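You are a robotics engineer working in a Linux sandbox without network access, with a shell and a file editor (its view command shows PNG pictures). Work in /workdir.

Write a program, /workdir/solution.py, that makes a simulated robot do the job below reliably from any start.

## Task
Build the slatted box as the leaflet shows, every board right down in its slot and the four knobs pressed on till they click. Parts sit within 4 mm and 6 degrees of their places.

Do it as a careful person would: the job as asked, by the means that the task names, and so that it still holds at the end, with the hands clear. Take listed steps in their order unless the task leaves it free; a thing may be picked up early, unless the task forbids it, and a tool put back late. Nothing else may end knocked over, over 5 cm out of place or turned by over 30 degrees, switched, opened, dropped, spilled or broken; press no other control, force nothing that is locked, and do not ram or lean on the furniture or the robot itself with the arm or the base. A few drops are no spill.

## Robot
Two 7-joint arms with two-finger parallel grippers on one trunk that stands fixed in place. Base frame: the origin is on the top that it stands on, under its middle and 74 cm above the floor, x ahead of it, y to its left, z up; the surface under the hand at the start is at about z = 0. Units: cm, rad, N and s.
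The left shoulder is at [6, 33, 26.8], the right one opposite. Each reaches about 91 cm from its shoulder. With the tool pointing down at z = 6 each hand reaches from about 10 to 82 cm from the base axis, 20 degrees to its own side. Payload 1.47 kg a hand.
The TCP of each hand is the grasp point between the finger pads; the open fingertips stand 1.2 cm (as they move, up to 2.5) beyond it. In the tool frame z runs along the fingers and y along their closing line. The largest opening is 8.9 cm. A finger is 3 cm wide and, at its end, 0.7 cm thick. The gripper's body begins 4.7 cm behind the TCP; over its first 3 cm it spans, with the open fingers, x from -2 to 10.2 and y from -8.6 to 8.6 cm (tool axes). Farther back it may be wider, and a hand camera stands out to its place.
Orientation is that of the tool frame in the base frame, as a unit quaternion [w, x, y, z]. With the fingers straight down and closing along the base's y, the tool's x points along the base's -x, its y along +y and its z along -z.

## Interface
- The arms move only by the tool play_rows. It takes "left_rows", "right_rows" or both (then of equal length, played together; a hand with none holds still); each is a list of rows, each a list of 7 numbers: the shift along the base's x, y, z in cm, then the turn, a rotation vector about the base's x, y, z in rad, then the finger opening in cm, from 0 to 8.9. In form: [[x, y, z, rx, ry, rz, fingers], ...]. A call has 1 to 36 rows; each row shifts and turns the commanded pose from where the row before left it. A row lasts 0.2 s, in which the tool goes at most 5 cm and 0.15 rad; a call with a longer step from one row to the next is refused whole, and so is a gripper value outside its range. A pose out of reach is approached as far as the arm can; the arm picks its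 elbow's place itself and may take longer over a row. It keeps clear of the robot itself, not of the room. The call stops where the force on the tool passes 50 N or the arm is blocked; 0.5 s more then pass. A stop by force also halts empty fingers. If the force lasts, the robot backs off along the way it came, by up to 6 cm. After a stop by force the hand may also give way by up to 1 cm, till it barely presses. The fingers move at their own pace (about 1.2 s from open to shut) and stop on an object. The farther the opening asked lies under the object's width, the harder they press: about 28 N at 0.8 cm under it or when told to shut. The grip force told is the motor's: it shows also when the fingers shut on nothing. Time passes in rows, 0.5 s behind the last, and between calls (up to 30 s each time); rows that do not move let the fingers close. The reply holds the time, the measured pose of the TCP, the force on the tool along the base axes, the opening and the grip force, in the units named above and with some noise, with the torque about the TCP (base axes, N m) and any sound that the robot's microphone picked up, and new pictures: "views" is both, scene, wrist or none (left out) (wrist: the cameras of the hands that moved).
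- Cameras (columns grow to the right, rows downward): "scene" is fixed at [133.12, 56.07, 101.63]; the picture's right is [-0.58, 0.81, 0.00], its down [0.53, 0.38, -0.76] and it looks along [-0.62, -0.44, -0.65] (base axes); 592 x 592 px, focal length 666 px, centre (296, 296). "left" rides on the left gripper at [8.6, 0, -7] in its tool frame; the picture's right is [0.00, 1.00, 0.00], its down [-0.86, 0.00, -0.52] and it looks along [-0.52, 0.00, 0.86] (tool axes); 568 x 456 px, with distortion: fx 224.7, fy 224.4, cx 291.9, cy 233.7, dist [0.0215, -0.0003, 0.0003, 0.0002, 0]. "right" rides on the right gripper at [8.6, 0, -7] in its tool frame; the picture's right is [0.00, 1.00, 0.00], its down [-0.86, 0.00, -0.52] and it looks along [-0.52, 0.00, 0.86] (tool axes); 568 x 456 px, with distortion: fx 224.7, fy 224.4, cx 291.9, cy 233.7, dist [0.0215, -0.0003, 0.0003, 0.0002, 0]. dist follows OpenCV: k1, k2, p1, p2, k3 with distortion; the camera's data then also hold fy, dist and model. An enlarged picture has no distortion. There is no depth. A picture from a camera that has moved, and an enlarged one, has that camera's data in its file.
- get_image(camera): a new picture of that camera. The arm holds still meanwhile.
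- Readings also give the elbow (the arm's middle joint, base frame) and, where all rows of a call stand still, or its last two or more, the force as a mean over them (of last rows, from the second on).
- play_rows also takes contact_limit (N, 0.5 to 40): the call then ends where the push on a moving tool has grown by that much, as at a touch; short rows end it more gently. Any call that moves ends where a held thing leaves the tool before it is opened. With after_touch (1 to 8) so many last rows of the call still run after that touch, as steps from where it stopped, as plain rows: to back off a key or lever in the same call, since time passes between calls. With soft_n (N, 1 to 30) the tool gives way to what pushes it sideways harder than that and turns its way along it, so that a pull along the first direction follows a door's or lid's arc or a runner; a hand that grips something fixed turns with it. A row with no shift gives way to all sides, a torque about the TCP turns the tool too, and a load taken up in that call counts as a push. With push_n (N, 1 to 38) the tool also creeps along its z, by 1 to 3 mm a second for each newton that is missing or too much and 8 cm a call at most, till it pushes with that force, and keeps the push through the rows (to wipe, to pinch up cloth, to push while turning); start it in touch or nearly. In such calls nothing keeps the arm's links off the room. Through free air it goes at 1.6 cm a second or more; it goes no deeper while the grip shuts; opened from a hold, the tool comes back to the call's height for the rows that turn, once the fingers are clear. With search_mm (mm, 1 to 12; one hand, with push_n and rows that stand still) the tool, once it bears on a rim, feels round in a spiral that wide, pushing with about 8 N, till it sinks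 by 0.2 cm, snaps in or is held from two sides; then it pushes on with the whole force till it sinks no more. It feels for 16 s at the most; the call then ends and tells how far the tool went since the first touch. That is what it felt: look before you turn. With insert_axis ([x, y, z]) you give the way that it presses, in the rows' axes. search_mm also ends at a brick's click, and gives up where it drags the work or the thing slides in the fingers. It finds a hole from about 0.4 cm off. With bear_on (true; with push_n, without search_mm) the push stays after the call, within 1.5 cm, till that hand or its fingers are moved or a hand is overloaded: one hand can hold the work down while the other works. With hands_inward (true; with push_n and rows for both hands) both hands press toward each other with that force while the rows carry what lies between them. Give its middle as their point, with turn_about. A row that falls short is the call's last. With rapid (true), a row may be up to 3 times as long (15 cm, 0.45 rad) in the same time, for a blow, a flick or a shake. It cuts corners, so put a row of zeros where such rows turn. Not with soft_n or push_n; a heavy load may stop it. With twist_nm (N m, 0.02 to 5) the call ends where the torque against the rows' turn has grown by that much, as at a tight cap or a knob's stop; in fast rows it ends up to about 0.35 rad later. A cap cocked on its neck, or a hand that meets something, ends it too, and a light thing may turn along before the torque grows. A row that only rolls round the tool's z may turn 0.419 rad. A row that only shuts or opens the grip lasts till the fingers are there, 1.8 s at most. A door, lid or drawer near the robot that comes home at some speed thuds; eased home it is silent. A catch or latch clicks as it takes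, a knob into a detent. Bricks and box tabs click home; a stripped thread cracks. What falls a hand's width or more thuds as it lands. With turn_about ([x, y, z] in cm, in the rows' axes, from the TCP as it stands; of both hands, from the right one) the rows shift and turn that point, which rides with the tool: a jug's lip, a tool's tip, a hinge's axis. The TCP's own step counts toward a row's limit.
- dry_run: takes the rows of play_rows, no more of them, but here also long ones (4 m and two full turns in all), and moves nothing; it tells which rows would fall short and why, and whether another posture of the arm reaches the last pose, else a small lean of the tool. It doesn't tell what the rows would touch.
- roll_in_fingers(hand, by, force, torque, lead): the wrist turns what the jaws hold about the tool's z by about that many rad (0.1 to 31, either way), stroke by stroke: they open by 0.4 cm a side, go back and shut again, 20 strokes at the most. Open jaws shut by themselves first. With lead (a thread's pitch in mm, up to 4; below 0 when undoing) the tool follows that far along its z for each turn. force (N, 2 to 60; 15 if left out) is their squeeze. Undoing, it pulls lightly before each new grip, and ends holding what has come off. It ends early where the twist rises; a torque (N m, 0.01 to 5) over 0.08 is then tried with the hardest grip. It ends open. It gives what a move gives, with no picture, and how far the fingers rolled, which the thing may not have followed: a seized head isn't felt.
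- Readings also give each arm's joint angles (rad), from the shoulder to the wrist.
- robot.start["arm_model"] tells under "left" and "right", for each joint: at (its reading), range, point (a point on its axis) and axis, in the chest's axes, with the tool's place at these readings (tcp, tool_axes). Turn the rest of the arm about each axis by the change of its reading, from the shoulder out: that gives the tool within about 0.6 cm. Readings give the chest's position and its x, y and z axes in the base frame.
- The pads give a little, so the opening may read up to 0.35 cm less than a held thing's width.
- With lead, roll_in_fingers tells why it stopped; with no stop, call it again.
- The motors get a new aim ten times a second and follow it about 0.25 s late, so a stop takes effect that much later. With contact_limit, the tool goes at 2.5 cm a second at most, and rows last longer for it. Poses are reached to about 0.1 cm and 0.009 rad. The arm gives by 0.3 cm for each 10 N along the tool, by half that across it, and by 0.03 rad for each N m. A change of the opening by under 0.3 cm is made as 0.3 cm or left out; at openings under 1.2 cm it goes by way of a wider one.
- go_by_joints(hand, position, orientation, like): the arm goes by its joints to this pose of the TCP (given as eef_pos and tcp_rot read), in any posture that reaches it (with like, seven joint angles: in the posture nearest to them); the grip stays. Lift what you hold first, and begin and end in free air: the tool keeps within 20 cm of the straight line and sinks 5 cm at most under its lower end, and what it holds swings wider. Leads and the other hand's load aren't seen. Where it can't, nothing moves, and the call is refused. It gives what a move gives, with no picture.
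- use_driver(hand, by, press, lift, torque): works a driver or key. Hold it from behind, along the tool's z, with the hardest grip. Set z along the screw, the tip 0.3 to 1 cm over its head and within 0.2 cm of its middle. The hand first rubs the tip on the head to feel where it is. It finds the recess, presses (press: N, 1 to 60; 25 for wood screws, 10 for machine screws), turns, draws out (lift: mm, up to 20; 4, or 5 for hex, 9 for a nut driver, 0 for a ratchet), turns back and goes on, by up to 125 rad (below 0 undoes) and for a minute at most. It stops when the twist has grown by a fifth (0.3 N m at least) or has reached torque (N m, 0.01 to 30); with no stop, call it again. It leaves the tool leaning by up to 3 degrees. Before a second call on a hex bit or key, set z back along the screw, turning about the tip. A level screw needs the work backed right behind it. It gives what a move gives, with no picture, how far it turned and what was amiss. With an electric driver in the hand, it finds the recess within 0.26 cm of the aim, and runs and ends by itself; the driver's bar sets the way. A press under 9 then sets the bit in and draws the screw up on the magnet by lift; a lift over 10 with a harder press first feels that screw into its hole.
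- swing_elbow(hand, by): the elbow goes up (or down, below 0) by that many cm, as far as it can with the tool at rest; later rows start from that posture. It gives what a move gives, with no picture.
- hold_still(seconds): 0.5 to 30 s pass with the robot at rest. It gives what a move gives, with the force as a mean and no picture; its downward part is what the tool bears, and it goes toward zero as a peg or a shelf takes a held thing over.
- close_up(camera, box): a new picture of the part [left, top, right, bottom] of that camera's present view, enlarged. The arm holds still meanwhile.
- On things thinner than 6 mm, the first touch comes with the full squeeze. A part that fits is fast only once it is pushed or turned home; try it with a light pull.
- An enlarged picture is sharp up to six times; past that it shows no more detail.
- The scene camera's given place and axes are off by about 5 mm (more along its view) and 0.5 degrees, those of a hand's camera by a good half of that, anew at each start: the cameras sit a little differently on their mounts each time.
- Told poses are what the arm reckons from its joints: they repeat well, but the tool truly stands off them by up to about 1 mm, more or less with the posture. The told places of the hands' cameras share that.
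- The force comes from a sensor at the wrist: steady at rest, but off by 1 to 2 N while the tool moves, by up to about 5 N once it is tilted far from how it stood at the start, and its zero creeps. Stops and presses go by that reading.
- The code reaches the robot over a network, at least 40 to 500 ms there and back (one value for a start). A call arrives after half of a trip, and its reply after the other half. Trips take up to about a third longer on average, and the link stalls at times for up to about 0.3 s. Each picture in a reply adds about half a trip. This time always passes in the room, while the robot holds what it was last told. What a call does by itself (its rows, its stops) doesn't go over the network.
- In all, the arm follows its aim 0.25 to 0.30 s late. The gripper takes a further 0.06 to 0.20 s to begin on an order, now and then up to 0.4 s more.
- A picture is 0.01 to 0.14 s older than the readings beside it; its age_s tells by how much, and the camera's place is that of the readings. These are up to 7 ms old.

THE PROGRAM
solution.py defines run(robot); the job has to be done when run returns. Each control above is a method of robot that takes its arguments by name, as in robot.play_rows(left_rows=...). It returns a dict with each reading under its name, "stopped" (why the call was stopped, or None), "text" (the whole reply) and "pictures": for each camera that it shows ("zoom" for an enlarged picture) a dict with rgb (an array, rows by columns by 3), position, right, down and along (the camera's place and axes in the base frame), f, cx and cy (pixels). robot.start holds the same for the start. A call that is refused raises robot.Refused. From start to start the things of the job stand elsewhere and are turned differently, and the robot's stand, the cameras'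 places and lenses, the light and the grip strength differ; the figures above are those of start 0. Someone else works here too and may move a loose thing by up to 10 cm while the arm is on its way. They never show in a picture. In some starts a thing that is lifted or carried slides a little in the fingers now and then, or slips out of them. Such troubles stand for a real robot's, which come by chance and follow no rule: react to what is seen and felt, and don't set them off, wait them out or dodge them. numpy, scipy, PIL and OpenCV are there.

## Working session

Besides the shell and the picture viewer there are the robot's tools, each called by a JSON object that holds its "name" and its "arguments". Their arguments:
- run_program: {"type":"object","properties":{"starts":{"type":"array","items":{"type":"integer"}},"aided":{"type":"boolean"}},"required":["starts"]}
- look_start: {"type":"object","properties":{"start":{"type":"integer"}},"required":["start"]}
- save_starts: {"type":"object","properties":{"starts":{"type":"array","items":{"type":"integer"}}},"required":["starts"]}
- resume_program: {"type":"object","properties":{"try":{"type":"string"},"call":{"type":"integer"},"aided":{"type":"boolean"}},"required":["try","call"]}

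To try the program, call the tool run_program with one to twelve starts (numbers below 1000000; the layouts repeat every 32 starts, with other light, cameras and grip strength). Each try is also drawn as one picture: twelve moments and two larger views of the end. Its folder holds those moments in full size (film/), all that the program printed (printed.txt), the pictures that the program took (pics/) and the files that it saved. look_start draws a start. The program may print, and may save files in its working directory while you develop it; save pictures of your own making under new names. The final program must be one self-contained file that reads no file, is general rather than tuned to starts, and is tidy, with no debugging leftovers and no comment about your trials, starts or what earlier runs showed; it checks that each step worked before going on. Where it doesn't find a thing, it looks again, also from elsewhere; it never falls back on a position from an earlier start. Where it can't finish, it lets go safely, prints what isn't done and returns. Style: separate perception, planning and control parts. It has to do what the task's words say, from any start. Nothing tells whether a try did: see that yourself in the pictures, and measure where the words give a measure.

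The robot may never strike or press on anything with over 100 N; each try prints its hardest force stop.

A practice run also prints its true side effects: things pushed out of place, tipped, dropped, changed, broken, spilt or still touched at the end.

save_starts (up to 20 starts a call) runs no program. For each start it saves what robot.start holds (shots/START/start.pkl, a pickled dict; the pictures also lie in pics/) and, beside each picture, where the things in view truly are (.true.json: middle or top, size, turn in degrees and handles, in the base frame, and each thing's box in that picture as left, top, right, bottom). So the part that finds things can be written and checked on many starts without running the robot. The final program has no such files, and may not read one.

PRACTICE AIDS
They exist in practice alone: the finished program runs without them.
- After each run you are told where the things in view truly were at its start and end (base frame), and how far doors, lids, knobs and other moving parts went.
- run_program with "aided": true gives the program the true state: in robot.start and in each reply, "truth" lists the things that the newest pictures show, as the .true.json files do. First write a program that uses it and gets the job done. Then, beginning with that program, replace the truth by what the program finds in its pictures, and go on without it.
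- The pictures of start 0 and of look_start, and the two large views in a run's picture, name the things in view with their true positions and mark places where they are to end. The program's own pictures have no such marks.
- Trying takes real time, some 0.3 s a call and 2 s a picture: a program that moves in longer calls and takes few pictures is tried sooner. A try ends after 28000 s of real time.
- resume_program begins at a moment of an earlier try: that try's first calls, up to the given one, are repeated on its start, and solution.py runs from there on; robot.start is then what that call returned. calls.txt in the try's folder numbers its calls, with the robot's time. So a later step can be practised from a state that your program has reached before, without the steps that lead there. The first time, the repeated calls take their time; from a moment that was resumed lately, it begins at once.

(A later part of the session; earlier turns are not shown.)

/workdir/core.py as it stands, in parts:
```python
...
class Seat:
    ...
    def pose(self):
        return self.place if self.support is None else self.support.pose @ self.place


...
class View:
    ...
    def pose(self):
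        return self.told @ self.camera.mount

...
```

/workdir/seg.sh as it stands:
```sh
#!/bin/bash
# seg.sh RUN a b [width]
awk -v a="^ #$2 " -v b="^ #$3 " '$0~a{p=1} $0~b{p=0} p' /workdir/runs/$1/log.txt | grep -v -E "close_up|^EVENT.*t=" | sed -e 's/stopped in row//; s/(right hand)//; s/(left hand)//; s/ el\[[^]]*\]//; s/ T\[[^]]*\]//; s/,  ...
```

{"name": "run_program", "arguments": {"starts": [76,77,78,79,80,81,82,83,84,85,86,87], "aided": true}}

```text
start 76: the program ran to its end; ended at 386 s after 192 calls; force stops 0; side effects: none; picture: runs/022_start76/film.png
truly, at the start (base frame, cm): mortised floor board middle [57.1, 0.8, 0.9], turned -173.0 degrees; corner post middle [45.8, 43.3, 6.8], turned 157.0 degrees; corner post middle [48.2, 49.0, 6.8], turned 67.0 degrees; corner post middle [42.5, 51.4, 6.8], turned 157.0 degrees; corner post middle [40.1, 45.7, 6.8], turned -113.0 degrees; side slat middle [57.4, -21.0, 2.8], turned 93.0 degrees; side slat middle [65.8, -20.6, 2.8], turned 93.0 degrees; side slat middle [61.6, -20.8, 2.8], turned 93.0 degrees; side slat middle [53.2, -21.3, 2.8], turned 93.0 degrees; end board middle [48.6, 21.3, 5.4], turned -163.0 degrees; end board middle [46.0, 29.5, 5.4], turned -163.0 degrees; divider board middle [47.3, 25.4, 5.4], turned -163.0 degrees; post knob middle [42.0, -40.0, 1.2], turned -68.0 degrees; post knob middle [45.2, -34.5, 1.2], turned 113.0 degrees; post knob middle [36.5, -20.5, 1.2], turned 34.0 degrees; post knob middle [35.6, -5.9, 1.2], turned 70.0 degrees
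truly, at the end (base frame, cm): mortised floor board middle [57.1, 0.8, 0.9], turned -173.0 degrees; corner post middle [66.9, 8.3, 6.4], turned -173.0 degrees; corner post middle [68.4, -4.0, 6.4], turned 97.0 degrees; corner post middle [47.2, -6.7, 6.4], turned 7.0 degrees; corner post middle [45.7, 5.7, 6.4], turned -83.0 degrees; side slat middle [57.4, -21.0, 2.8], turned 93.0 degrees; side slat middle [65.8, -20.6, 2.8], turned 93.0 degrees; side slat middle [61.6, -20.8, 2.8], turned 93.0 degrees; side slat middle [53.3, -21.3, 2.8], turned 94.0 degrees; end board middle [48.6, 21.3, 5.4], turned -163.0 degrees; end board middle [46.0, 29.5, 5.4], turned -163.0 degrees; divider board middle [46.8, -33.7, 2.0], turned 105.0 degrees; post knob middle [42.0, -40.0, 1.2], turned -68.0 degrees; post knob middle [36.5, -20.5, 1.2], turned 34.0 degrees; post knob middle [35.6, -5.9, 1.2], turned 70.0 degrees; post holder middle [44.2, 47.4, 1.1], turned 67.0 degrees
Can't go on: a divider can't be passed to the other hand.
Not done: divider, 1 of 1.
Not done: end board, 2 of 2.
Not done: green slat, 2 of 2.
Not done: cream slat, 2 of 2.
Not done: knob, 4 of 4.
calls 192 real 414 cpu 39

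start 77: the program ran to its end; ended at 891 s after 380 calls; force stops 0; side effects: none; picture: runs/022_start77/film.png
truly, at the start (base frame, cm): mortised floor board middle [50.9, -5.9, 0.9], turned 4.0 degrees; corner post middle [42.3, 21.0, 6.8], turned 172.0 degrees; corner post middle [43.2, 27.1, 6.8], turned 82.0 degrees; corner post middle [37.0, 28.0, 6.8], turned 172.0 degrees; corner post middle [36.1, 21.9, 6.8], turned -98.0 degrees; side slat middle [57.2, -29.5, 2.8], turned 85.0 degrees; side slat middle [65.6, -30.2, 2.8], turned 85.0 degrees; side slat middle [61.4, -29.8, 2.8], turned 85.0 degrees; side slat middle [53.1, -29.1, 2.8], turned 85.0 degrees; end board middle [57.7, 11.3, 5.4], turned 166.0 degrees; end board middle [59.9, 19.6, 5.4], turned 166.0 degrees; divider board middle [58.8, 15.4, 5.4], turned 166.0 degrees; post knob middle [44.6, -27.1, 1.2], turned 58.0 degrees; post knob middle [37.6, -39.0, 1.2], turned -64.0 degrees; post knob middle [34.9, -32.1, 1.2], turned -125.0 degrees; post knob middle [38.9, -19.7, 1.2], turned 166.0 degrees
truly, at the end (base frame, cm): mortised floor board middle [50.9, -5.9, 0.9], turned 4.0 degrees; corner post middle [62.0, -11.3, 6.4], turned 94.0 degrees; corner post middle [40.6, -12.9, 6.4], turned 4.0 degrees; corner post middle [61.1, 1.0, 6.4], turned -176.0 degrees; corner post middle [39.8, -0.5, 6.4], turned -86.0 degrees; side slat middle [50.4, 0.5, 4.1], turned 4.0 degrees; side slat middle [51.3, -12.4, 4.1], turned -176.0 degrees; side slat middle [51.4, -12.4, 8.7], turned -176.0 degrees; side slat middle [50.5, 0.5, 8.7], turned 4.0 degrees; end board middle [40.0, -6.7, 6.4], turned 94.0 degrees; end board middle [61.8, -5.1, 6.4], turned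 94.0 degrees; divider board middle [50.8, -5.9, 5.2], turned 94.0 degrees; post knob middle [39.8, -0.5, 12.4], turned 92.0 degrees; post knob middle [61.1, 1.0, 12.4], turned -14.0 degrees; post knob middle [40.6, -12.9, 12.4], turned -72.0 degrees; post knob middle [62.0, -11.3, 12.4], turned 168.0 degrees
calls 380 real 993 cpu 130

start 78: the program ran to its end; ended at 1409 s after 508 calls; force stops 0; side effects: none; picture: runs/022_start78/film.png
truly, at the start (base frame, cm): mortised floor board middle [57.3, 10.8, 0.9], turned -164.0 degrees; corner post middle [54.9, 45.3, 6.8], turned 166.0 degrees; corner post middle [56.4, 51.3, 6.8], turned 76.0 degrees; corner post middle [50.3, 52.8, 6.8], turned 166.0 degrees; corner post middle [48.9, 46.7, 6.8], turned -104.0 degrees; side slat middle [60.4, -14.3, 2.8], turned 64.0 degrees; side slat middle [67.9, -18.0, 2.8], turned 64.0 degrees; side slat middle [64.1, -16.2, 2.8], turned 64.0 degrees; side slat middle [56.6, -12.5, 2.8], turned 64.0 degrees; end board middle [49.2, 27.4, 5.4], turned 156.0 degrees; end board middle [52.7, 35.2, 5.4], turned 156.0 degrees; divider board middle [51.0, 31.3, 5.4], turned 156.0 degrees; post knob middle [29.1, -34.4, 1.2], turned -27.0 degrees; post knob middle [43.2, -32.5, 1.2], turned -120.0 degrees; post knob middle [42.6, -20.4, 1.2], turned -177.0 degrees; post knob middle [39.7, -2.5, 1.2], turned -105.0 degrees
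truly, at the end (base frame, cm): mortised floor board middle [57.2, 10.8, 0.9], turned -164.0 degrees; corner post middle [65.8, 19.7, 6.4], turned -164.0 degrees; corner post middle [69.3, 7.8, 6.4], turned 106.0 degrees; corner post middle [48.7, 1.9, 6.4], turned 16.0 degrees; corner post middle [45.2, 13.8, 6.4], turned -74.0 degrees; side slat middle [60.4, -14.3, 2.8], turned 64.0 degrees; side slat middle [67.9, -18.0, 2.8], turned 64.0 degrees; side slat middle [64.1, -16.2, 2.8], turned 64.0 degrees; side slat middle [56.6, -12.5, 2.8], turned 64.0 degrees; end board middle [63.2, 26.5, 1.3], turned 121.0 degrees; end board middle [52.6, 35.3, 5.4], turned 154.0 degrees; divider board middle [57.2, 10.8, 5.2], turned 106.0 degrees; post knob middle [29.1, -34.4, 1.2], turned -27.0 degrees; post knob middle [43.2, -32.5, 1.2], turned -120.0 degrees; post knob middle [42.6, -20.4, 1.2], turned -177.0 degrees; post knob middle [39.7, -2.5, 1.2], turned -105.0 degrees
Can't go on: too many attempts at a end board.
Not done: end board, 2 of 2.
Not done: green slat, 2 of 2.
Not done: cream slat, 2 of 2.
Not done: knob, 4 of 4.
calls 508 real 1340 cpu 233

start 79: the program ran to its end; ended at 1683 s after 750 calls; force stops 0; side effects: none; picture: runs/022_start79/film.png
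truly, at the start (base frame, cm): mortised floor board middle [50.1, -4.8, 0.9], turned -159.0 degrees; corner post middle [50.3, 32.4, 6.8], turned 171.0 degrees; corner post middle [51.2, 38.6, 6.8], turned 81.0 degrees; corner post middle [45.1, 39.5, 6.8], turned 171.0 degrees; corner post middle [44.1, 33.4, 6.8], turned -99.0 degrees; side slat middle [59.1, -33.8, 2.8], turned 73.0 degrees; side slat middle [67.2, -36.3, 2.8], turned 73.0 degrees; side slat middle [63.2, -35.1, 2.8], turned 73.0 degrees; side slat middle [55.1, -32.6, 2.8], turned 73.0 degrees; end board middle [42.4, 14.3, 5.4], turned 179.0 degrees; end board middle [42.5, 22.9, 5.4], turned 179.0 degrees; divider board middle [42.4, 18.6, 5.4], turned 179.0 degrees; post knob middle [47.9, -44.9, 1.2], turned -171.0 degrees; post knob middle [47.1, -31.5, 1.2], turned -88.0 degrees; post knob middle [29.0, -21.9, 1.2], turned 57.0 degrees; post knob middle [35.7, -21.9, 1.2], turned -100.0 degrees
truly, at the end (base frame, cm): mortised floor board middle [50.1, -4.8, 0.9], turned -158.0 degrees; corner post middle [62.4, -6.6, 6.4], turned 112.0 degrees; corner post middle [42.4, -14.4, 6.4], turned 22.0 degrees; corner post middle [57.8, 5.0, 6.4], turned -158.0 degrees; corner post middle [37.9, -2.9, 6.4], turned -68.0 degrees; side slat middle [47.8, 1.3, 4.1], turned 21.0 degrees; side slat middle [52.5, -10.8, 4.1], turned 21.0 degrees; side slat middle [52.6, -10.7, 8.7], turned 22.0 degrees; side slat middle [47.8, 1.3, 8.7], turned 22.0 degrees; end board middle [39.9, -8.7, 6.4], turned 112.0 degrees; end board middle [60.3, -0.6, 6.4], turned 111.0 degrees; divider board middle [50.1, -4.7, 5.2], turned -68.0 degrees; post knob middle [57.8, 5.0, 12.4], turned -120.0 degrees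; post knob middle [37.9, -2.9, 12.4], turned -45.0 degrees; post knob middle [42.4, -14.4, 12.4], turned -153.0 degrees; post knob middle [62.4, -6.6, 12.4], turned -80.0 degrees
calls 750 real 1739 cpu 271

start 80: the program ran to its end; ended at 899 s after 405 calls; force stops 0; side effects: none; picture: runs/022_start80/film.png
truly, at the start (base frame, cm): mortised floor board middle [48.1, 0.6, 0.9], turned 154.0 degrees; corner post middle [35.9, 27.5, 6.8], turned 165.0 degrees; corner post middle [37.5, 33.5, 6.8], turned 75.0 degrees; corner post middle [31.6, 35.1, 6.8], turned 165.0 degrees; corner post middle [29.9, 29.1, 6.8], turned -105.0 degrees; side slat middle [52.9, -24.6, 2.8], turned 84.0 degrees; side slat middle [61.3, -25.4, 2.8], turned 84.0 degrees; side slat middle [57.1, -25.0, 2.8], turned 84.0 degrees; side slat middle [48.8, -24.2, 2.8], turned 84.0 degrees; end board middle [50.5, 22.4, 5.4], turned 161.0 degrees; end board middle [53.3, 30.5, 5.4], turned 161.0 degrees; divider board middle [51.9, 26.4, 5.4], turned 161.0 degrees; post knob middle [36.7, -39.7, 1.2], turned 150.0 degrees; post knob middle [36.2, -34.3, 1.2], turned 100.0 degrees; post knob middle [36.6, -22.8, 1.2], turned 42.0 degrees; post knob middle [42.9, -19.4, 1.2], turned -10.0 degrees
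truly, at the end (base frame, cm): mortised floor board middle [48.1, 0.6, 0.9], turned 154.0 degrees; corner post middle [60.5, 1.5, 6.4], turned 154.0 degrees; corner post middle [55.0, -9.7, 6.4], turned 63.0 degrees; corner post middle [35.8, -0.2, 6.4], turned -26.0 degrees; corner post middle [41.3, 10.9, 6.4], turned -116.0 degrees; side slat middle [45.3, -5.2, 4.1], turned -26.0 degrees; side slat middle [51.0, 6.5, 4.1], turned -26.0 degrees; side slat middle [45.3, -5.1, 8.7], turned -26.0 degrees; side slat middle [51.0, 6.4, 8.7], turned -26.0 degrees; end board middle [58.1, -4.1, 6.4], turned 64.0 degrees; end board middle [38.3, 5.6, 6.4], turned 64.0 degrees; divider board middle [48.1, 0.6, 5.2], turned -116.0 degrees; post knob middle [35.8, -0.2, 12.4], turned -145.0 degrees; post knob middle [41.3, 10.9, 12.4], turned 151.0 degrees; post knob middle [60.5, 1.5, 12.4], turned 58.0 degrees; post knob middle [55.0, -9.7, 12.4], turned -12.0 degrees
calls 405 real 1018 cpu 121

start 81: the program ran to its end; ended at 951 s after 419 calls; force stops 0; side effects: none; picture: runs/022_start81/film.png
truly, at the start (base frame, cm): mortised floor board middle [57.7, -3.4, 0.9], turned -72.0 degrees; corner post middle [61.9, 30.1, 6.8], turned 167.0 degrees; corner post middle [63.3, 36.1, 6.8], turned 77.0 degrees; corner post middle [57.3, 37.5, 6.8], turned 167.0 degrees; corner post middle [55.9, 31.5, 6.8], turned -103.0 degrees; side slat middle [59.6, -36.9, 2.8], turned 89.0 degrees; side slat middle [68.0, -37.0, 2.8], turned 89.0 degrees; side slat middle [63.8, -37.0, 2.8], turned 89.0 degrees; side slat middle [55.4, -36.8, 2.8], turned 89.0 degrees; end board middle [46.2, 19.0, 5.4], turned -178.0 degrees; end board middle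 [45.9, 27.6, 5.4], turned -178.0 degrees; divider board middle [46.1, 23.3, 5.4], turned -178.0 degrees; post knob middle [43.7, -44.5, 1.2], turned 23.0 degrees; post knob middle [42.1, -28.6, 1.2], turned -174.0 degrees; post knob middle [34.2, -34.5, 1.2], turned -6.0 degrees; post knob middle [40.3, -7.9, 1.2], turned -143.0 degrees
truly, at the end (base frame, cm): mortised floor board middle [57.7, -3.4, 0.9], turned -72.0 degrees; corner post middle [67.0, -11.7, 6.4], turned 108.0 degrees; corner post middle [55.2, -15.5, 6.4], turned 18.0 degrees; corner post middle [60.3, 8.7, 6.4], turned -162.0 degrees; corner post middle [48.6, 4.9, 6.4], turned -72.0 degrees; side slat middle [63.9, -1.3, 4.1], turned 108.0 degrees; side slat middle [51.6, -5.5, 4.1], turned -72.0 degrees; side slat middle [51.6, -5.5, 8.7], turned -72.0 degrees; side slat middle [63.9, -1.4, 8.7], turned -72.0 degrees; end board middle [61.3, -13.8, 6.4], turned -162.0 degrees; end board middle [54.5, 7.1, 6.4], turned -162.0 degrees; divider board middle [57.8, -3.3, 5.2], turned -162.0 degrees; post knob middle [67.0, -11.7, 12.4], turned 56.0 degrees; post knob middle [42.1, -28.6, 1.2], turned -174.0 degrees; post knob middle [57.9, 5.5, 3.0], turned 164.0 degrees; post knob middle [48.6, 4.9, 12.4], turned -124.0 degrees
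Can't go on: there is no way to bring a knob to its place.
Not done: knob, 2 of 4.
calls 419 real 1044 cpu 140

start 82: the program ran to its end; ended at 986 s after 442 calls; force stops 0; side effects: none; picture: runs/022_start82/film.png
truly, at the start (base frame, cm): mortised floor board middle [56.4, -11.7, 0.9], turned 13.0 degrees; corner post middle [51.9, 28.2, 6.8], turned 149.0 degrees; corner post middle [55.1, 33.5, 6.8], turned 59.0 degrees; corner post middle [49.9, 36.7, 6.8], turned 149.0 degrees; corner post middle [46.6, 31.4, 6.8], turned -121.0 degrees; side slat middle [57.1, -43.6, 2.8], turned 114.0 degrees; side slat middle [64.7, -40.2, 2.8], turned 114.0 degrees; side slat middle [60.9, -41.9, 2.8], turned 114.0 degrees; side slat middle [53.2, -45.3, 2.8], turned 114.0 degrees; end board middle [63.6, 9.5, 5.4], turned -163.0 degrees; end board middle [61.1, 17.7, 5.4], turned -163.0 degrees; divider board middle [62.4, 13.6, 5.4], turned -163.0 degrees; post knob middle [36.4, -46.6, 1.2], turned 173.0 degrees; post knob middle [30.6, -25.6, 1.2], turned 7.0 degrees; post knob middle [55.7, -27.3, 1.2], turned -60.0 degrees; post knob middle [37.3, -29.3, 1.2], turned -41.0 degrees
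truly, at the end (base frame, cm): mortised floor board middle [56.4, -11.6, 0.9], turned 12.0 degrees; corner post middle [68.2, -15.4, 6.4], turned 102.0 degrees; corner post middle [47.3, -20.0, 6.4], turned 12.0 degrees; corner post middle [65.5, -3.3, 6.4], turned -167.0 degrees; corner post middle [44.6, -7.9, 6.4], turned -78.0 degrees; side slat middle [55.0, -5.4, 4.1], turned -168.0 degrees; side slat middle [57.8, -18.0, 4.1], turned -168.0 degrees; side slat middle [57.9, -18.0, 8.7], turned -167.0 degrees; side slat middle [55.1, -5.2, 8.7], turned -168.0 degrees; end board middle [67.1, -9.3, 6.4], turned -78.0 degrees; end board middle [45.7, -14.0, 6.4], turned 102.0 degrees; divider board middle [56.4, -11.6, 5.2], turned 102.0 degrees; post knob middle [65.5, -3.3, 12.4], turned -125.0 degrees; post knob middle [47.3, -20.0, 12.4], turned 12.0 degrees; post knob middle [44.6, -7.9, 12.4], turned -42.0 degrees; post knob middle [68.2, -15.4, 12.4], turned -28.0 degrees
Not sure that the cream slat at [55. -5.] is right in its place.
calls 442 real 1058 cpu 125

start 83: the program ran to its end; ended at 1133 s after 477 calls; force stops 0; side effects: none; picture: runs/022_start83/film.png
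truly, at the start (base frame, cm): mortised floor board middle [58.4, -11.4, 0.9], turned 163.0 degrees; corner post middle [63.0, 29.5, 6.8], turned 153.0 degrees; corner post middle [65.8, 35.0, 6.8], turned 63.0 degrees; corner post middle [60.3, 37.8, 6.8], turned 153.0 degrees; corner post middle [57.5, 32.3, 6.8], turned -117.0 degrees; side slat middle [57.4, -35.8, 2.8], turned 83.0 degrees; side slat middle [65.8, -36.8, 2.8], turned 83.0 degrees; side slat middle [61.6, -36.3, 2.8], turned 83.0 degrees; side slat middle [53.3, -35.3, 2.8], turned 83.0 degrees; end board middle [54.6, 5.5, 5.4], turned -164.0 degrees; end board middle [52.3, 13.8, 5.4], turned -164.0 degrees; divider board middle [53.5, 9.6, 5.4], turned -164.0 degrees; post knob middle [35.2, -41.9, 1.2], turned 22.0 degrees; post knob middle [41.9, -29.8, 1.2], turned -130.0 degrees; post knob middle [42.0, -39.2, 1.2], turned 56.0 degrees; post knob middle [39.2, -19.6, 1.2], turned 6.0 degrees
truly, at the end (base frame, cm): mortised floor board middle [58.4, -11.4, 0.9], turned 163.0 degrees; corner post middle [70.5, -8.6, 6.4], turned 163.0 degrees; corner post middle [46.4, -14.1, 6.4], turned -17.0 degrees; corner post middle [50.0, -2.3, 6.4], turned -107.0 degrees; corner post middle [66.8, -20.5, 6.4], turned 72.0 degrees; side slat middle [60.4, -5.2, 4.1], turned -17.0 degrees; side slat middle [56.5, -17.6, 4.1], turned -17.0 degrees; side slat middle [56.5, -17.6, 8.7], turned -17.0 degrees; side slat middle [60.4, -5.2, 8.7], turned -17.0 degrees; end board middle [68.9, -14.7, 6.4], turned -108.0 degrees; end board middle [47.9, -8.1, 6.4], turned 72.0 degrees; divider board middle [58.4, -11.5, 5.2], turned -107.0 degrees; post knob middle [50.0, -2.3, 12.4], turned 46.0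 degrees; post knob middle [70.5, -8.6, 12.4], turned -109.0 degrees; post knob middle [66.8, -20.5, 12.4], turned 83.0 degrees; post knob middle [46.4, -14.1, 12.4], turned 28.0 degrees
calls 477 real 1207 cpu 147

start 84: the program ran to its end; ended at 947 s after 451 calls; force stops 0; side effects: none; picture: runs/022_start84/film.png
truly, at the start (base frame, cm): mortised floor board middle [58.0, -1.1, 0.9], turned 158.0 degrees; corner post middle [51.2, 34.9, 6.8], turned -158.0 degrees; corner post middle [48.8, 40.6, 6.8], turned 112.0 degrees; corner post middle [43.1, 38.2, 6.8], turned -158.0 degrees; corner post middle [45.5, 32.5, 6.8], turned -68.0 degrees; side slat middle [59.6, -31.3, 2.8], turned 93.0 degrees; side slat middle [68.0, -30.9, 2.8], turned 93.0 degrees; side slat middle [63.8, -31.1, 2.8], turned 93.0 degrees; side slat middle [55.4, -31.6, 2.8], turned 93.0 degrees; end board middle [60.8, 18.2, 5.4], turned 179.0 degrees; end board middle [60.9, 26.8, 5.4], turned 179.0 degrees; divider board middle [60.9, 22.5, 5.4], turned 179.0 degrees; post knob middle [44.4, -42.8, 1.2], turned -140.0 degrees; post knob middle [24.1, -24.3, 1.2], turned 163.0 degrees; post knob middle [41.0, -34.6, 1.2], turned -116.0 degrees; post knob middle [42.5, -20.1, 1.2], turned 79.0 degrees
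truly, at the end (base frame, cm): mortised floor board middle [58.0, -1.1, 0.9], turned 158.0 degrees; corner post middle [50.3, 8.7, 6.4], turned -112.0 degrees; corner post middle [65.6, -10.8, 6.4], turned 68.0 degrees; corner post middle [70.2, 0.7, 6.4], turned 158.0 degrees; corner post middle [45.7, -2.9, 6.4], turned -21.0 degrees; side slat middle [60.3, 5.0, 4.1], turned -22.0 degrees; side slat middle [55.6, -7.1, 4.1], turned 158.0 degrees; side slat middle [55.6, -7.1, 8.7], turned 158.0 degrees; side slat middle [60.3, 4.9, 8.7], turned 158.0 degrees; end board middle [68.2, -5.1, 6.4], turned -112.0 degrees; end board middle [47.8, 3.1, 6.4], turned 68.0 degrees; divider board middle [58.0, -1.0, 5.2], turned 68.0 degrees; post knob middle [50.3, 8.7, 12.4], turned -95.0 degrees; post knob middle [45.7, -2.9, 12.4], turned -111.0 degrees; post knob middle [65.6, -10.8, 12.4], turned -91.0 degrees; post knob middle [70.2, 0.7, 12.4], turned 115.0 degrees
calls 451 real 1036 cpu 124

start 85: the program ran to its end; ended at 883 s after 415 calls; force stops 0; side effects: none; picture: runs/022_start85/film.png
truly, at the start (base frame, cm): mortised floor board middle [49.7, 5.5, 0.9], turned 7.0 degrees; corner post middle [67.7, 41.8, 6.8], turned -157.0 degrees; corner post middle [65.3, 47.5, 6.8], turned 113.0 degrees; corner post middle [59.6, 45.1, 6.8], turned -157.0 degrees; corner post middle [62.0, 39.4, 6.8], turned -67.0 degrees; side slat middle [58.2, -30.7, 2.8], turned 114.0 degrees; side slat middle [65.8, -27.2, 2.8], turned 114.0 degrees; side slat middle [62.0, -29.0, 2.8], turned 114.0 degrees; side slat middle [54.3, -32.4, 2.8], turned 114.0 degrees; end board middle [61.0, 22.3, 5.4], turned 154.0 degrees; end board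 middle [64.8, 30.0, 5.4], turned 154.0 degrees; divider board middle [62.9, 26.1, 5.4], turned 154.0 degrees; post knob middle [28.3, -37.1, 1.2], turned -165.0 degrees; post knob middle [41.8, -20.0, 1.2], turned 96.0 degrees; post knob middle [40.7, -27.7, 1.2], turned -21.0 degrees; post knob middle [40.2, -14.3, 1.2], turned -7.0 degrees
truly, at the end (base frame, cm): mortised floor board middle [49.7, 5.5, 0.9], turned 7.0 degrees; corner post middle [38.4, 10.4, 6.4], turned -83.0 degrees; corner post middle [39.8, -1.9, 6.4], turned 7.0 degrees; corner post middle [61.1, 0.6, 6.4], turned 97.0 degrees; corner post middle [59.6, 12.9, 6.4], turned -173.0 degrees; side slat middle [49.0, 11.9, 4.1], turned -173.0 degrees; side slat middle [50.5, -0.9, 4.1], turned -173.0 degrees; side slat middle [50.6, -0.9, 8.7], turned -173.0 degrees; side slat middle [49.0, 11.9, 8.7], turned -173.0 degrees; end board middle [60.6, 6.8, 6.4], turned 97.0 degrees; end board middle [38.8, 4.1, 6.4], turned 97.0 degrees; divider board middle [49.7, 5.5, 5.2], turned 96.0 degrees; post knob middle [39.8, -1.9, 12.4], turned -109.0 degrees; post knob middle [59.6, 12.9, 12.4], turned 122.0 degrees; post knob middle [38.4, 10.4, 12.4], turned 15.0 degrees; post knob middle [61.1, 0.6, 12.4], turned 0.0 degrees
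calls 415 real 990 cpu 123

start 86: the program ran to its end; ended at 910 s after 442 calls; force stops 0; side effects: none; picture: runs/022_start86/film.png
truly, at the start (base frame, cm): mortised floor board middle [51.7, 0.2, 0.9], turned 64.0 degrees; corner post middle [48.2, 36.4, 6.8], turned 141.0 degrees; corner post middle [52.1, 41.2, 6.8], turned 51.0 degrees; corner post middle [47.3, 45.1, 6.8], turned 141.0 degrees; corner post middle [43.4, 40.3, 6.8], turned -129.0 degrees; side slat middle [59.2, -30.8, 2.8], turned 104.0 degrees; side slat middle [67.4, -28.7, 2.8], turned 104.0 degrees; side slat middle [63.3, -29.8, 2.8], turned 104.0 degrees; side slat middle [55.2, -31.8, 2.8], turned 104.0 degrees; end board middle [65.0, 22.6, 5.4], turned -164.0 degrees; end board middle [62.7, 30.9, 5.4], turned -164.0 degrees; divider board middle [63.8, 26.7, 5.4], turned -164.0 degrees; post knob middle [48.9, -45.2, 1.2], turned 169.0 degrees; post knob middle [43.3, -34.1, 1.2], turned -160.0 degrees; post knob middle [38.1, -23.4, 1.2], turned 146.0 degrees; post knob middle [48.3, -23.2, 1.2], turned 11.0 degrees
truly, at the end (base frame, cm): mortised floor board middle [51.7, 0.2, 0.9], turned 64.0 degrees; corner post middle [52.5, -12.2, 6.4], turned 64.0 degrees; corner post middle [50.9, 12.5, 6.4], turned -116.0 degrees; corner post middle [41.4, -6.7, 6.4], turned -26.0 degrees; corner post middle [62.0, 7.0, 6.4], turned 154.0 degrees; side slat middle [57.6, -2.6, 4.1], turned -116.0 degrees; side slat middle [45.9, 3.1, 4.1], turned -116.0 degrees; side slat middle [46.0, 3.1, 8.7], turned -116.0 degrees; side slat middle [57.6, -2.6, 8.7], turned -116.0 degrees; end board middle [56.6, 10.1, 6.4], turned 154.0 degrees; end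 board middle [46.9, -9.7, 6.4], turned 154.0 degrees; divider board middle [51.6, 0.2, 5.2], turned 153.0 degrees; post knob middle [41.4, -6.7, 12.4], turned -135.0 degrees; post knob middle [50.9, 12.5, 12.4], turned -112.0 degrees; post knob middle [62.0, 7.0, 12.4], turned -179.0 degrees; post knob middle [52.5, -12.2, 12.4], turned 22.0 degrees
calls 442 real 1050 cpu 128

start 87: the program ran to its end; ended at 357 s after 179 calls; force stops 0; side effects: none; picture: runs/022_start87/film.png
truly, at the start (base frame, cm): mortised floor board middle [46.9, -3.7, 0.9], turned 88.0 degrees; corner post middle [64.4, 33.3, 6.8], turned -149.0 degrees; corner post middle [61.1, 38.6, 6.8], turned 121.0 degrees; corner post middle [55.8, 35.4, 6.8], turned -149.0 degrees; corner post middle [59.1, 30.1, 6.8], turned -59.0 degrees; side slat middle [48.5, -36.3, 2.8], turned 58.0 degrees; side slat middle [55.7, -40.7, 2.8], turned 58.0 degrees; side slat middle [52.1, -38.5, 2.8], turned 58.0 degrees; side slat middle [45.0, -34.1, 2.8], turned 58.0 degrees; end board middle [55.9, 13.2, 5.4], turned 172.0 degrees; end board middle [57.2, 21.7, 5.4], turned 172.0 degrees; divider board middle [56.5, 17.5, 5.4], turned 172.0 degrees; post knob middle [33.7, -38.8, 1.2], turned -35.0 degrees; post knob middle [25.0, -25.1, 1.2], turned -83.0 degrees; post knob middle [30.8, -27.8, 1.2], turned 43.0 degrees; post knob middle [35.5, -21.6, 1.2], turned -79.0 degrees
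truly, at the end (base frame, cm): mortised floor board middle [46.8, -3.7, 0.9], turned 88.0 degrees; corner post middle [41.0, 7.2, 6.4], turned -92.0 degrees; corner post middle [52.7, -14.6, 6.4], turned 88.0 degrees; corner post middle [53.4, 6.8, 6.4], turned 178.0 degrees; corner post middle [40.3, -14.2, 6.4], turned -2.0 degrees; side slat middle [48.5, -36.3, 2.8], turned 58.0 degrees; side slat middle [55.7, -40.7, 2.8], turned 58.0 degrees; side slat middle [52.1, -38.5, 2.8], turned 58.0 degrees; side slat middle [45.0, -34.1, 2.8], turned 58.0 degrees; end board middle [55.8, 12.8, 5.4], turned 171.0 degrees; end board middle [47.8, 13.7, 5.2], turned 154.0 degrees; divider board middle [46.9, -3.7, 5.2], turned 178.0 degrees; post knob middle [33.7, -38.8, 1.2], turned -35.0 degrees; post knob middle [25.0, -25.1, 1.2], turned -83.0 degrees; post knob middle [30.8, -27.8, 1.2], turned 43.0 degrees; post knob middle [35.5, -21.6, 1.2], turned -79.0 degrees
Can't go on: row 15 steps farther than a row can; nothing moved.
Not done: end board, 2 of 2.
Not done: green slat, 2 of 2.
Not done: cream slat, 2 of 2.
Not done: knob, 4 of 4.
calls 178 real 392 cpu 44
```

```bash
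cd /workdir; cat > ev.sh <<'EOF'
#!/bin/bash
# compact events of a batch: ev.sh 016 [width] [lines]
for d in /workdir/runs/$1*; do echo "== $(basename $d): snaps $(grep -c 'heard: snap' $d/log.txt)"; grep -E "^EVENT|Error" $d/log.txt | grep -v "heard: thud" | sed -e "s/^EVENT //; s/'', //g; s/, ''//g; s/; the commanded pose.*//; s/stopped in row [0-9]* //; s/'//g; s/ERR(own axes)/E/; s/, /,/g; s/find_fallen/ff/; s/ yaw .*//; s/ hand out of reach.*row/ OOR/" | cut -c1-${2:-110} | head -${3:-14} | tr '\n' ';'; echo; done
EOF
./ev.sh 022 105 22
```

```text
== 022_start76: snaps 0
DROP divider [50.0,18.0,25.0];#136 ff divider -> True [51.8,13.0,6.5] lean 113  E [-5.87,-0.2,-0.18];#146 ff divider -> True [49.1,11.6,1.3] lean 78  E [0.02,0.11,0.1];rescue left divider rims True tilt 1 roll -12 grasp [4.9,1.3,5.2] -> ([0.0,0.0,8.2],0) [57.0,1.0,1.0] cos;#161 refit [divider] -> False;#166 seize [divider] -> False;#171 refit [divider] -> False;#177 seize [divider] -> False;#182 refit [divider] -> False;#187 seize [divider] -> False;#189 t=377 [44.19,-23.24,24.55] (left hand): the held thing left the tool;
== 022_start77: snaps 4
#129 lower divider short 1.11;DROP knob [38.0,-23.0,18.0];#338 ff knob -> True [37.5,-23.1,1.2] lean 0  E [0.0,-0.04,-0.05];#348 ff knob -> True [37.5,-23.1,1.2] lean 0  E [0.0,-0.03,-0.05];#359 lower knob short 0.76;#361 lower knob short 0.75;
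== 022_start78: snaps 0
#102 lower post short 1.03;#104 lower post short 1.10;DROP end board [55.0,23.0,24.0];#150 ff end board -> True [61.2,25.3,1.6] lean 92  E [0.11,0.2,-0.01];#157 ff end board -> True [61.2,25.4,1.4] lean 90  E [0.2,0.03,-0.01];rescue None 1s;righting left lean 90 grasp tilt 20 world tilt 9 -> [34.0,28.0,0.0] lean 90 cost 5.0;#165 t=399 [60.15,24.12,4.62] (left hand): the held thing left the tool;#167 seize [end board] -> False;#174 ff end board -> True [61.3,25.5,1.5] lean 93  E [0.13,0.15,0.06];#181 ff end board -> True [61.3,25.4,1.4] lean 92  E [0.11,0.03,0.02];rescue None 1s;righting left lean 92 grasp tilt 20 world tilt 10 -> [34.0,28.0,0.0] lean 90 cost 5.0;#191 seize [end board] -> False;#198 ff end board -> True [63.2,26.6,1.3] lean 92  E [0.09,-0.02,0.07];#205 ff end board -> True [63.2,26.6,1.3] lean 93  E [0.06,0.06,0.02];rescue None 1s;righting left lean 93 grasp tilt 20 world tilt 12 -> [34.0,28.0,0.0] lean 90 cost 5.3;#212 seize [end board] -> False;#219 ff end board -> True [63.2,26.6,1.5] lean 94  E [0.1,0.22,0.03];#226 ff end board -> True [63.2,26.6,1.3] lean 94  E [-0.04,-0.02,0.03];rescue None 0s;
== 022_start79: snaps 4
#98 lower post short 1.04;#102 lower post short 1.16;DROP divider [46.0,9.0,24.0];#126 ff divider -> True [43.1,4.8,1.5] lean 83  E [0.04,-0.02,0.05];#133 ff divider -> True [43.1,4.9,1.5] lean 83  E [-0.03,0.05,-0.03];rescue left divider rims True tilt 7 roll -7 grasp [4.9,1.3,5.2] -> ([0.0,0.0,8.2],0) [50.0,-5.0,1.0] cos;#328 t=730 [35.8,-21.98,11.02] (right hand): the held thing left the tool;#338 ff knob -> True [34.3,-30.8,1.2] lean 0  E [0.08,0.03,-0.05];#348 ff knob -> True [34.3,-30.7,1.2] lean 0  E [0.07,0.06,-0.05];#395 t=876 [29.1,-21.87,17.99] (right hand): the held thing left the tool;#405 ff knob ->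 True [31.5,-18.8,1.3] lean 149  E [0.01,-0.1,-0.0];#416 ff knob -> True [31.4,-18.8,1.3] lean 151  E [0.06,0.02,0.01];righting right lean 151 grasp tilt -38 world tilt 20 -> [37.0,-24.0,2.0] lean 93 cost 33.1;#443 ff knob -> True [35.0,-23.8,1.4] lean 112  E [-0.12,0.01,-0.1];#452 ff knob -> True [35.0,-23.8,1.4] lean 115  E [-0.1,-0.0,-0.12];righting right lean 115 grasp tilt -38 world tilt 20 -> [37.0,-24.0,2.0] lean 57 cost 20.0;#477 ff knob -> True [36.6,-23.9,1.2] lean 0  E [0.07,0.04,-0.05];#487 ff knob -> True [36.6,-23.9,1.2] lean 0  E [0.07,0.03,-0.05];#494 seize [knob] -> False;#503 ff knob -> True [41.6,-19.5,1.1] lean 0  E [0.04,-0.01,-0.05];#512 ff knob -> True [41.6,-19.5,1.2] lean 0  E [0.04,-0.01,-0.05];#518 seize [knob] -> False;
== 022_start80: snaps 4
DROP divider [51.0,18.0,24.0];#127 ff divider -> True [50.8,6.9,2.3] lean 90  E [-0.04,-0.06,-0.0];#134 ff divider -> True [50.8,6.9,2.2] lean 90  E [0.05,0.05,0.01];rescue left divider rims True tilt 20 roll -0 grasp [-4.9,1.8,5.2] -> ([0.0,0.0,8.2],0) [48.0,1.0,1.0] co;#338 lower knob short 0.59;#402 misfit [divider] -> 0.37;
== 022_start81: snaps 2
#46 misfit [post] -> 0.4;#54 press_down [post] -> 0.04;#70 lower post short 0.87;#217 misfit [green slat] -> 0.31;#225 press_down [green slat] -> -0.25;#274 search_knobs [] -> None;#303 t=671 [42.14,-12.45,18.0] (right hand): the held thing left the tool;#310 ff knob -> True [40.4,-21.4,1.4] lean 118  E [-0.15,0.07,0.06];#319 ff knob -> True [40.4,-21.3,1.4] lean 112  E [-0.19,0.05,0.1];righting left lean 112 grasp tilt -38 world tilt 38 -> [36.0,-23.0,1.0] lean 36 cost 13.9;#349 ff knob -> True [36.1,-23.4,1.1] lean 0  E [-0.08,0.09,-0.05];#358 ff knob -> True [36.2,-23.4,1.2] lean 0  E [-0.04,0.11,-0.05];DROP knob [58.0,5.0,18.0];#406 ff knob -> True [57.8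,5.6,3.0] lean 3  E [-0.13,0.15,0.05];#415 ff knob -> True [57.9,5.5,2.8] lean 3  E [-0.03,-0.03,-0.16];righting None;dragging knob None;
== 022_start82: snaps 4
#72 lower post short 1.01;#114 lower post short 0.97;#116 lower post short 1.10;#245 misfit [cream slat] -> 0.36;#254 press_down [cream slat] -> -0.24;#260 t=577 [62.32,-44.78,12.01] (right hand): the held thing left the tool;#267 misfit [cream slat] -> 0.39;#267 find_seated [cream slat,cream slat] -> True;#296 seize [knob] -> False;#305 ff knob -> True [40.0,-53.6,1.2] lean 0  E [0.14,0.09,-0.05];#312 ff knob -> True [40.0,-53.7,1.2] lean 0  E [0.12,0.02,-0.05];#326 lower knob short 0.58;DROP knob [38.0,-23.0,18.0];#401 ff knob -> True [41.1,-24.4,2.5] lean 105  E [-1.75,0.11,1.62];#411 ff knob -> True [39.5,-23.2,1.1] lean 0  E [0.15,0.07,-0.05];#423 lower knob short 0.68;#440 misfit [cream slat] -> inf;
== 022_start83: snaps 4
DROP post [49.0,-7.0,24.0];#46 ff post -> False [36.0,24.0,-1.4] lean 0  E [21.54,8.28,-8.21];#51 ff post -> True [48.6,-8.4,7.5] lean 0  E [-0.07,0.09,-0.07];#59 ff post -> True [48.5,-8.4,7.5] lean 0  E [0.04,-0.04,-0.08];rescue left post rims False tilt 0 roll 0 grasp [0.0,0.0,9.4] -> None [50.0,-2.0,1.0] cost 0.2 3s;#142 lower post short 0.96;#187 lower post short 1.16;#190 lower post short 1.30;#192 lower post short 1.30;#216 lower divider short 1.00;#218 lower divider short 1.17;#357 seize [knob] -> False;#367 ff knob -> True [37.2,-36.7,1.1] lean 0  E [0.03,0.05,-0.05];#377 ff knob -> True [37.2,-36.7,1.2] lean 0  E [0.02,0.04,-0.05];#429 lower knob short 0.73;#433 lower knob short 0.82;#455 lower knob short 0.63;#458 lower knob short 0.56;
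== 022_start84: snaps 4
DROP post [55.0,21.0,24.0];#54 ff post -> True [62.8,20.9,14.7] lean 6  E [13.24,-11.56,9.19];#64 ff post -> False [62.8,20.9,14.7] lean 6  E [13.24,-11.56,9.19];#69 ff post -> True [45.0,23.6,1.4] lean 89  E [0.09,-0.06,-0.22];#78 ff post -> True [45.2,23.5,1.3] lean 90  E [0.01,-0.1,-0.02];rescue left post rims True tilt 20 roll 0 grasp [1.7,0.0,2.9] -> ([0.0,0.0,9.4],0) [46.0,-3.0,1.0] cost 1;#190 lower post short 1.02;#192 lower post short 1.22;#214 lower divider short 1.07;
== 022_start85: snaps 4
#84 lower post short 1.05;DROP cream slat [54.0,-2.0,24.0];#250 ff cream slat -> True [51.9,-11.6,0.5] lean 87  E [0.07,0.1,0.19];#258 ff cream slat -> True [52.0,-11.3,0.5] lean 89  E [0.04,0.07,-0.09];rescue left cream slat rims True tilt -0 roll -1 grasp [-3.0,2.2,2.3] -> ([3.2,0.0,4.7],0) [50.0,-1.0,6.0;
== 022_start86: snaps 4
#104 lower post short 1.14;#106 lower post short 1.24;#211 misfit [green slat] -> 0.31;#219 press_down [green slat] -> -0.36;DROP cream slat [61.0,-26.0,24.0];#263 ff cream slat -> True [50.7,50.2,3.4] lean 38  E [-41.62,-20.69,-8.75];#271 ff cream slat -> False [50.7,50.2,3.4] lean 38  E [-41.62,-20.69,-8.75];#276 ff cream slat -> True [56.4,-26.8,2.9] lean 86  E [0.01,-0.07,0.02];#284 ff cream slat -> True [56.4,-26.8,2.7] lean 89  E [-0.01,0.06,-0.01];rescue right cream slat rims True tilt 0 roll 1 grasp [-3.0,-2.2,2.3] -> ([3.2,0.0,4.7],0) [46.0,3.0,6.0];
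== 022_start87: snaps 0
DROP end board [56.0,17.0,25.0];#139 ff end board -> True [49.5,19.6,2.0] lean 88  E [-0.03,0.05,-0.12];#146 ff end board -> True [49.5,19.6,1.9] lean 89  E [0.07,0.06,-0.08];rescue right end board rims True tilt -37 roll 1 grasp [0.7,-2.4,2.8] -> ([-4.0,0.0,8.2],0) [57.0,22.0,1.;#159 t=325 [48.68,17.17,24.13] right OOR 6: the arm is stretched; short by 0.8 cm and 0.105 rad);#160 t=326 [48.63,17.08,24.19] right OOR 1: the arm is stretched; short by 0.4 cm and 0.052 rad);#161 t=328 [38.96,35.49,30.29] left OOR 10: the arm would meet the other arm; short by 0.3 cm and 0.017 r;#162 t=329 [38.92,35.36,30.26] left OOR 1: the arm would meet the other arm; short by 0.9 cm and 0.07 rad;#169 t=336 [48.55,17.01,24.17] right OOR 1: the arm is stretched; short by 0.2 cm and 0.052 rad);#170 t=337 [48.47,17.04,24.07] right OOR 1: the arm is stretched; short by 0.2 cm and 0.052 rad);
```

```bash
cd /workdir && ./seg.sh 022_start79 488 495 230; grep -E "^EVENT|^PLAN" runs/022_start79/log.txt | sed -n '/#494/,$p' | grep -v thud | cut -c1-110 | sed 's/ERR.*//' | head -40; ./seg.sh 022_start82 288 297 200;  ./seg.sh 022_start83 349 358 200
```

```text
 #488 r 13x[0.06,-2.43,-6.97] g4.5  -> [36.63,-23.8,18.02] F[0.1,0.3,0.0] op 4.55/0 
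   fit knob(1) mv [0.03,-0.02,-0.01] rot [0.0,0.0,-0.0] met 10/10=1.00 at [36.6,-23.88,-0.01] 16.5 ERR [0.11,-0.01,-0.06] yaw 0.0 tilt 0/0.0
 #490 r 10x[0.01,-0.04,-9.83] g4.5  -> [36.59,-23.9,8.18] F[-0.1,0.3,0.3] op 4.55/0 
 #491 r 12x[0.0,0.0,-5.5] g4.5 {'cl': 6} -> [36.66,-23.86,2.67] F[0.1,0.2,-0.1] op 4.55/0 
 #492 r 1x[0.0,0.0,0.0] g0.0  -> [36.61,-23.87,2.63] F[-0.2,0.1,0.3] op 0.00/21 
 #493 r 1x[0.0,0.0,0.0] g4.5  -> [36.61,-23.87,2.63] F[-0.4,0.5,0.2] op 4.44/0 
 #494 r 10x[-0.01,-0.01,15.35] g4.5  -> [36.6,-23.85,18.06] F[-0.4,0.3,0.2] op 4.44/0 
EVENT #494 seize ['','knob','',''] -> False
EVENT #494 seize ['', 'knob', '', ''] -> False
EVENT #503 find_fallen knob -> True [41.6, -19.5, 1.1] lean 0  
EVENT #512 find_fallen knob -> True [41.6, -19.5, 1.2] lean 0  
PLAN right knob [41.6, -19.5, 0.0] -> [42.5, -14.5, 11.3] tilt 0 grasp [0.0, 0.0, 2.7] cost 1.0
EVENT #518 seize ['', 'knob', '', ''] -> False
EVENT #526 find_fallen knob -> True [41.7, -19.8, 1.5] lean 88  
EVENT #534 find_fallen knob -> True [41.7, -19.5, 1.2] lean 0  
PLAN right knob [41.7, -19.5, 0.0] -> [42.5, -14.5, 11.3] tilt 0 grasp [0.0, 0.0, 2.7] cost 1.0
EVENT #540 seize ['', 'knob', '', ''] -> False
EVENT #549 find_fallen knob -> True [41.7, -19.5, 1.2] lean 0  
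EVENT #558 find_fallen knob -> True [41.7, -19.5, 1.2] lean 0  
PLAN right knob [41.7, -19.5, 0.0] -> [42.5, -14.5, 11.3] tilt 0 grasp [0.0, 0.0, 2.7] cost 1.0
EVENT #564 seize ['', 'knob', '', ''] -> False
EVENT #572 find_fallen knob -> True [41.7, -19.5, 1.2] lean 0  
EVENT #581 find_fallen knob -> True [41.6, -19.5, 1.2] lean 0  
PLAN right knob [41.6, -19.5, 0.0] -> [42.5, -14.5, 11.3] tilt 0 grasp [0.0, 0.0, 2.7] cost 1.0
EVENT #587 seize ['', 'knob', '', ''] -> False
EVENT #595 find_fallen knob -> True [41.7, -19.5, 1.2] lean 0  
EVENT #604 find_fallen knob -> True [41.7, -19.5, 1.1] lean 0  
PLAN right knob [41.7, -19.5, 0.0] -> [42.5, -14.5, 11.3] tilt 0 grasp [0.0, 0.0, 2.7] cost 1.0
EVENT #610 seize ['', 'knob', '', ''] -> False
EVENT #618 find_fallen knob -> True [41.7, -19.5, 1.2] lean 0  
EVENT #627 find_fallen knob -> True [41.7, -19.5, 1.2] lean 0  
PLAN right knob [41.7, -19.5, 0.0] -> [42.5, -14.5, 11.3] tilt 0 grasp [0.0, 0.0, 2.7] cost 1.0
EVENT #633 seize ['', 'knob', '', ''] -> False
EVENT #641 find_fallen knob -> True [41.7, -19.9, 1.5] lean 89  
EVENT #650 find_fallen knob -> True [41.6, -19.5, 1.1] lean 0  
PLAN right knob [41.6, -19.5, 0.0] -> [42.5, -14.5, 11.3] tilt 0 grasp [0.0, 0.0, 2.7] cost 0.9
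EVENT #656 seize ['', 'knob', '', ''] -> False
EVENT #664 find_fallen knob -> True [41.7, -19.8, 1.5] lean 88  
EVENT #672 find_fallen knob -> True [41.7, -19.5, 1.2] lean 0  
PLAN right knob [41.7, -19.5, 0.0] -> [42.5, -14.5, 11.3] tilt 0 grasp [0.0, 0.0, 2.7] cost 0.9
EVENT #678 seize ['', 'knob', '', ''] -> False
EVENT #687 find_fallen knob -> True [41.7, -19.9, 1.5] lean 87  
EVENT #696 find_fallen knob -> True [41.6, -19.5, 1.2] lean 0  
PLAN right knob [41.6, -19.5, 0.0] -> [42.5, -14.5, 11.3] tilt 0 grasp [0.0, 0.0, 2.7] cost 1.0
EVENT #702 seize ['', 'knob', '', ''] -> False
EVENT #710 find_fallen knob -> True [41.7, -19.9, 1.5] lean 87  
EVENT #719 find_fallen knob -> True [41.7, -19.5, 1.2] lean 0  
PLAN right knob [41.7, -19.5, 0.0] -> [42.5, -14.5, 11.3] tilt 0 grasp [0.0, 0.0, 2.7] cost 0.9
 #288 r 14x[-26.9,-28.26,-6.48] g4.5  -> [34.09,-45.42,17.95] F[-0.3,0.4,0.0] op 4.48/0 
 #289 r 1x[0.0,0.0,0.0] g0.0 {'hand': 'right','by': 30} -> [34.14,-45.39,17.98] F[-0.1,-0.1,0.0] op 4.48/0 right hand out of reach,approached as far as the arm can: row 1
   fit knob(1) mv [-0.01,-0.08,-0.01] rot [-0.0,0.01,0.65] met 10/10=1.00 at [36.52,-46.64,-0.01] -23.7 ERR [0.13,0.01,-0.06] yaw 0.0 tilt 0/0.0
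 #291 r 10x[1.51,-0.86,-9.65] g4.5  -> [35.68,-46.32,8.36] F[-0.4,0.2,0.2] op 4.48/0 
 #292 r 11x[0.87,-0.39,-5.42] g4.5 {'cl': 6} -> [36.51,-46.8,3.02] F[-0.2,0.1,-0.1] op 4.48/0 
 #293 r 1x[-0.0,0.08,-0.05] g4.5  -> [36.54,-46.66,2.89] F[-0.1,0.0,0.0] op 4.48/0 
 #294 r 1x[0.0,0.0,0.0] g0.0  -> [36.54,-46.66,2.9] F[-0.2,0.1,-0.1] op 0.00/20 
 #295 r 1x[0.0,0.0,0.0] g4.5  -> [36.53,-46.66,2.89] F[-0.2,0.0,0.0] op 4.51/0 
 #296 r 10x[-2.43,1.11,15.1] g4.5  -> [34.11,-45.56,18.11] F[-0.1,0.1,-0.3] op 4.51/0 
EVENT #296 seize ['','knob','',''] -> False
   align [-0.75,-0.52,-0.33] [-0.04,0.56,-0.15] 0.92
   fit cream slat(1) mv [0.06,0.07,-0.08] rot [0.77,0.03,-0.06] met 75/77=0.97 at [56.6,-17.47,6.28] -17.2 ERR [-0.01,-0.0,-0.12] yaw -0.2 tilt 0/0.9 [[37.0,35.0],[40.0,40.0]]
NOTE #349 misfit ['','cream slat'] -> 0.11
PLAN right knob [35.3,-41.9,0.0] -> [70.5,-8.6,11.2] tilt 10 grasp [0.0,0.0,2.9] cost 1.2
 #350 r 13x[-26.9,-22.74,-6.53] g4.5  -> [32.63,-41.28,17.99] F[-0.1,0.1,-0.1] op 4.48/0 
 #351 r 1x[0.0,0.0,0.0] g0.0 {'hand': 'right','by': 30} -> [32.68,-41.26,18.03] F[0.0,0.0,0.0] op 4.48/0 right hand out of reach,approached as far as the arm can: row 1
   fit knob(1) mv [0.01,0.03,-0.01] rot [0.0,0.01,-1.17] met 10/10=1.00 at [35.29,-41.9,-0.01] -17.2 ERR [0.09,0.03,-0.06] yaw 0.0 tilt 0/0.0
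 #353 r 10x[1.69,-0.38,-9.7] g4.5  -> [34.32,-41.69,8.37] F[0.0,0.0,0.2] op 4.48/0 
 #354 r 12x[0.92,-0.26,-5.42] g4.5 {'cl': 6} -> [35.36,-41.88,2.95] F[-0.2,-0.1,0.0] op 4.48/0 
 #355 r 1x[0.0,0.0,0.0] g0.0  -> [35.33,-41.88,2.95] F[-0.1,-0.1,0.0] op 0.00/20 
 #356 r 1x[0.0,0.0,0.0] g4.5  -> [35.33,-41.88,2.94] F[-0.2,-0.1,0.0] op 4.52/0 
 #357 r 10x[-2.59,0.72,15.06] g4.5  -> [32.71,-41.11,17.99] F[0.1,0.0,-0.2] op 4.52/0 
EVENT #357 seize ['','knob','',''] -> False
```

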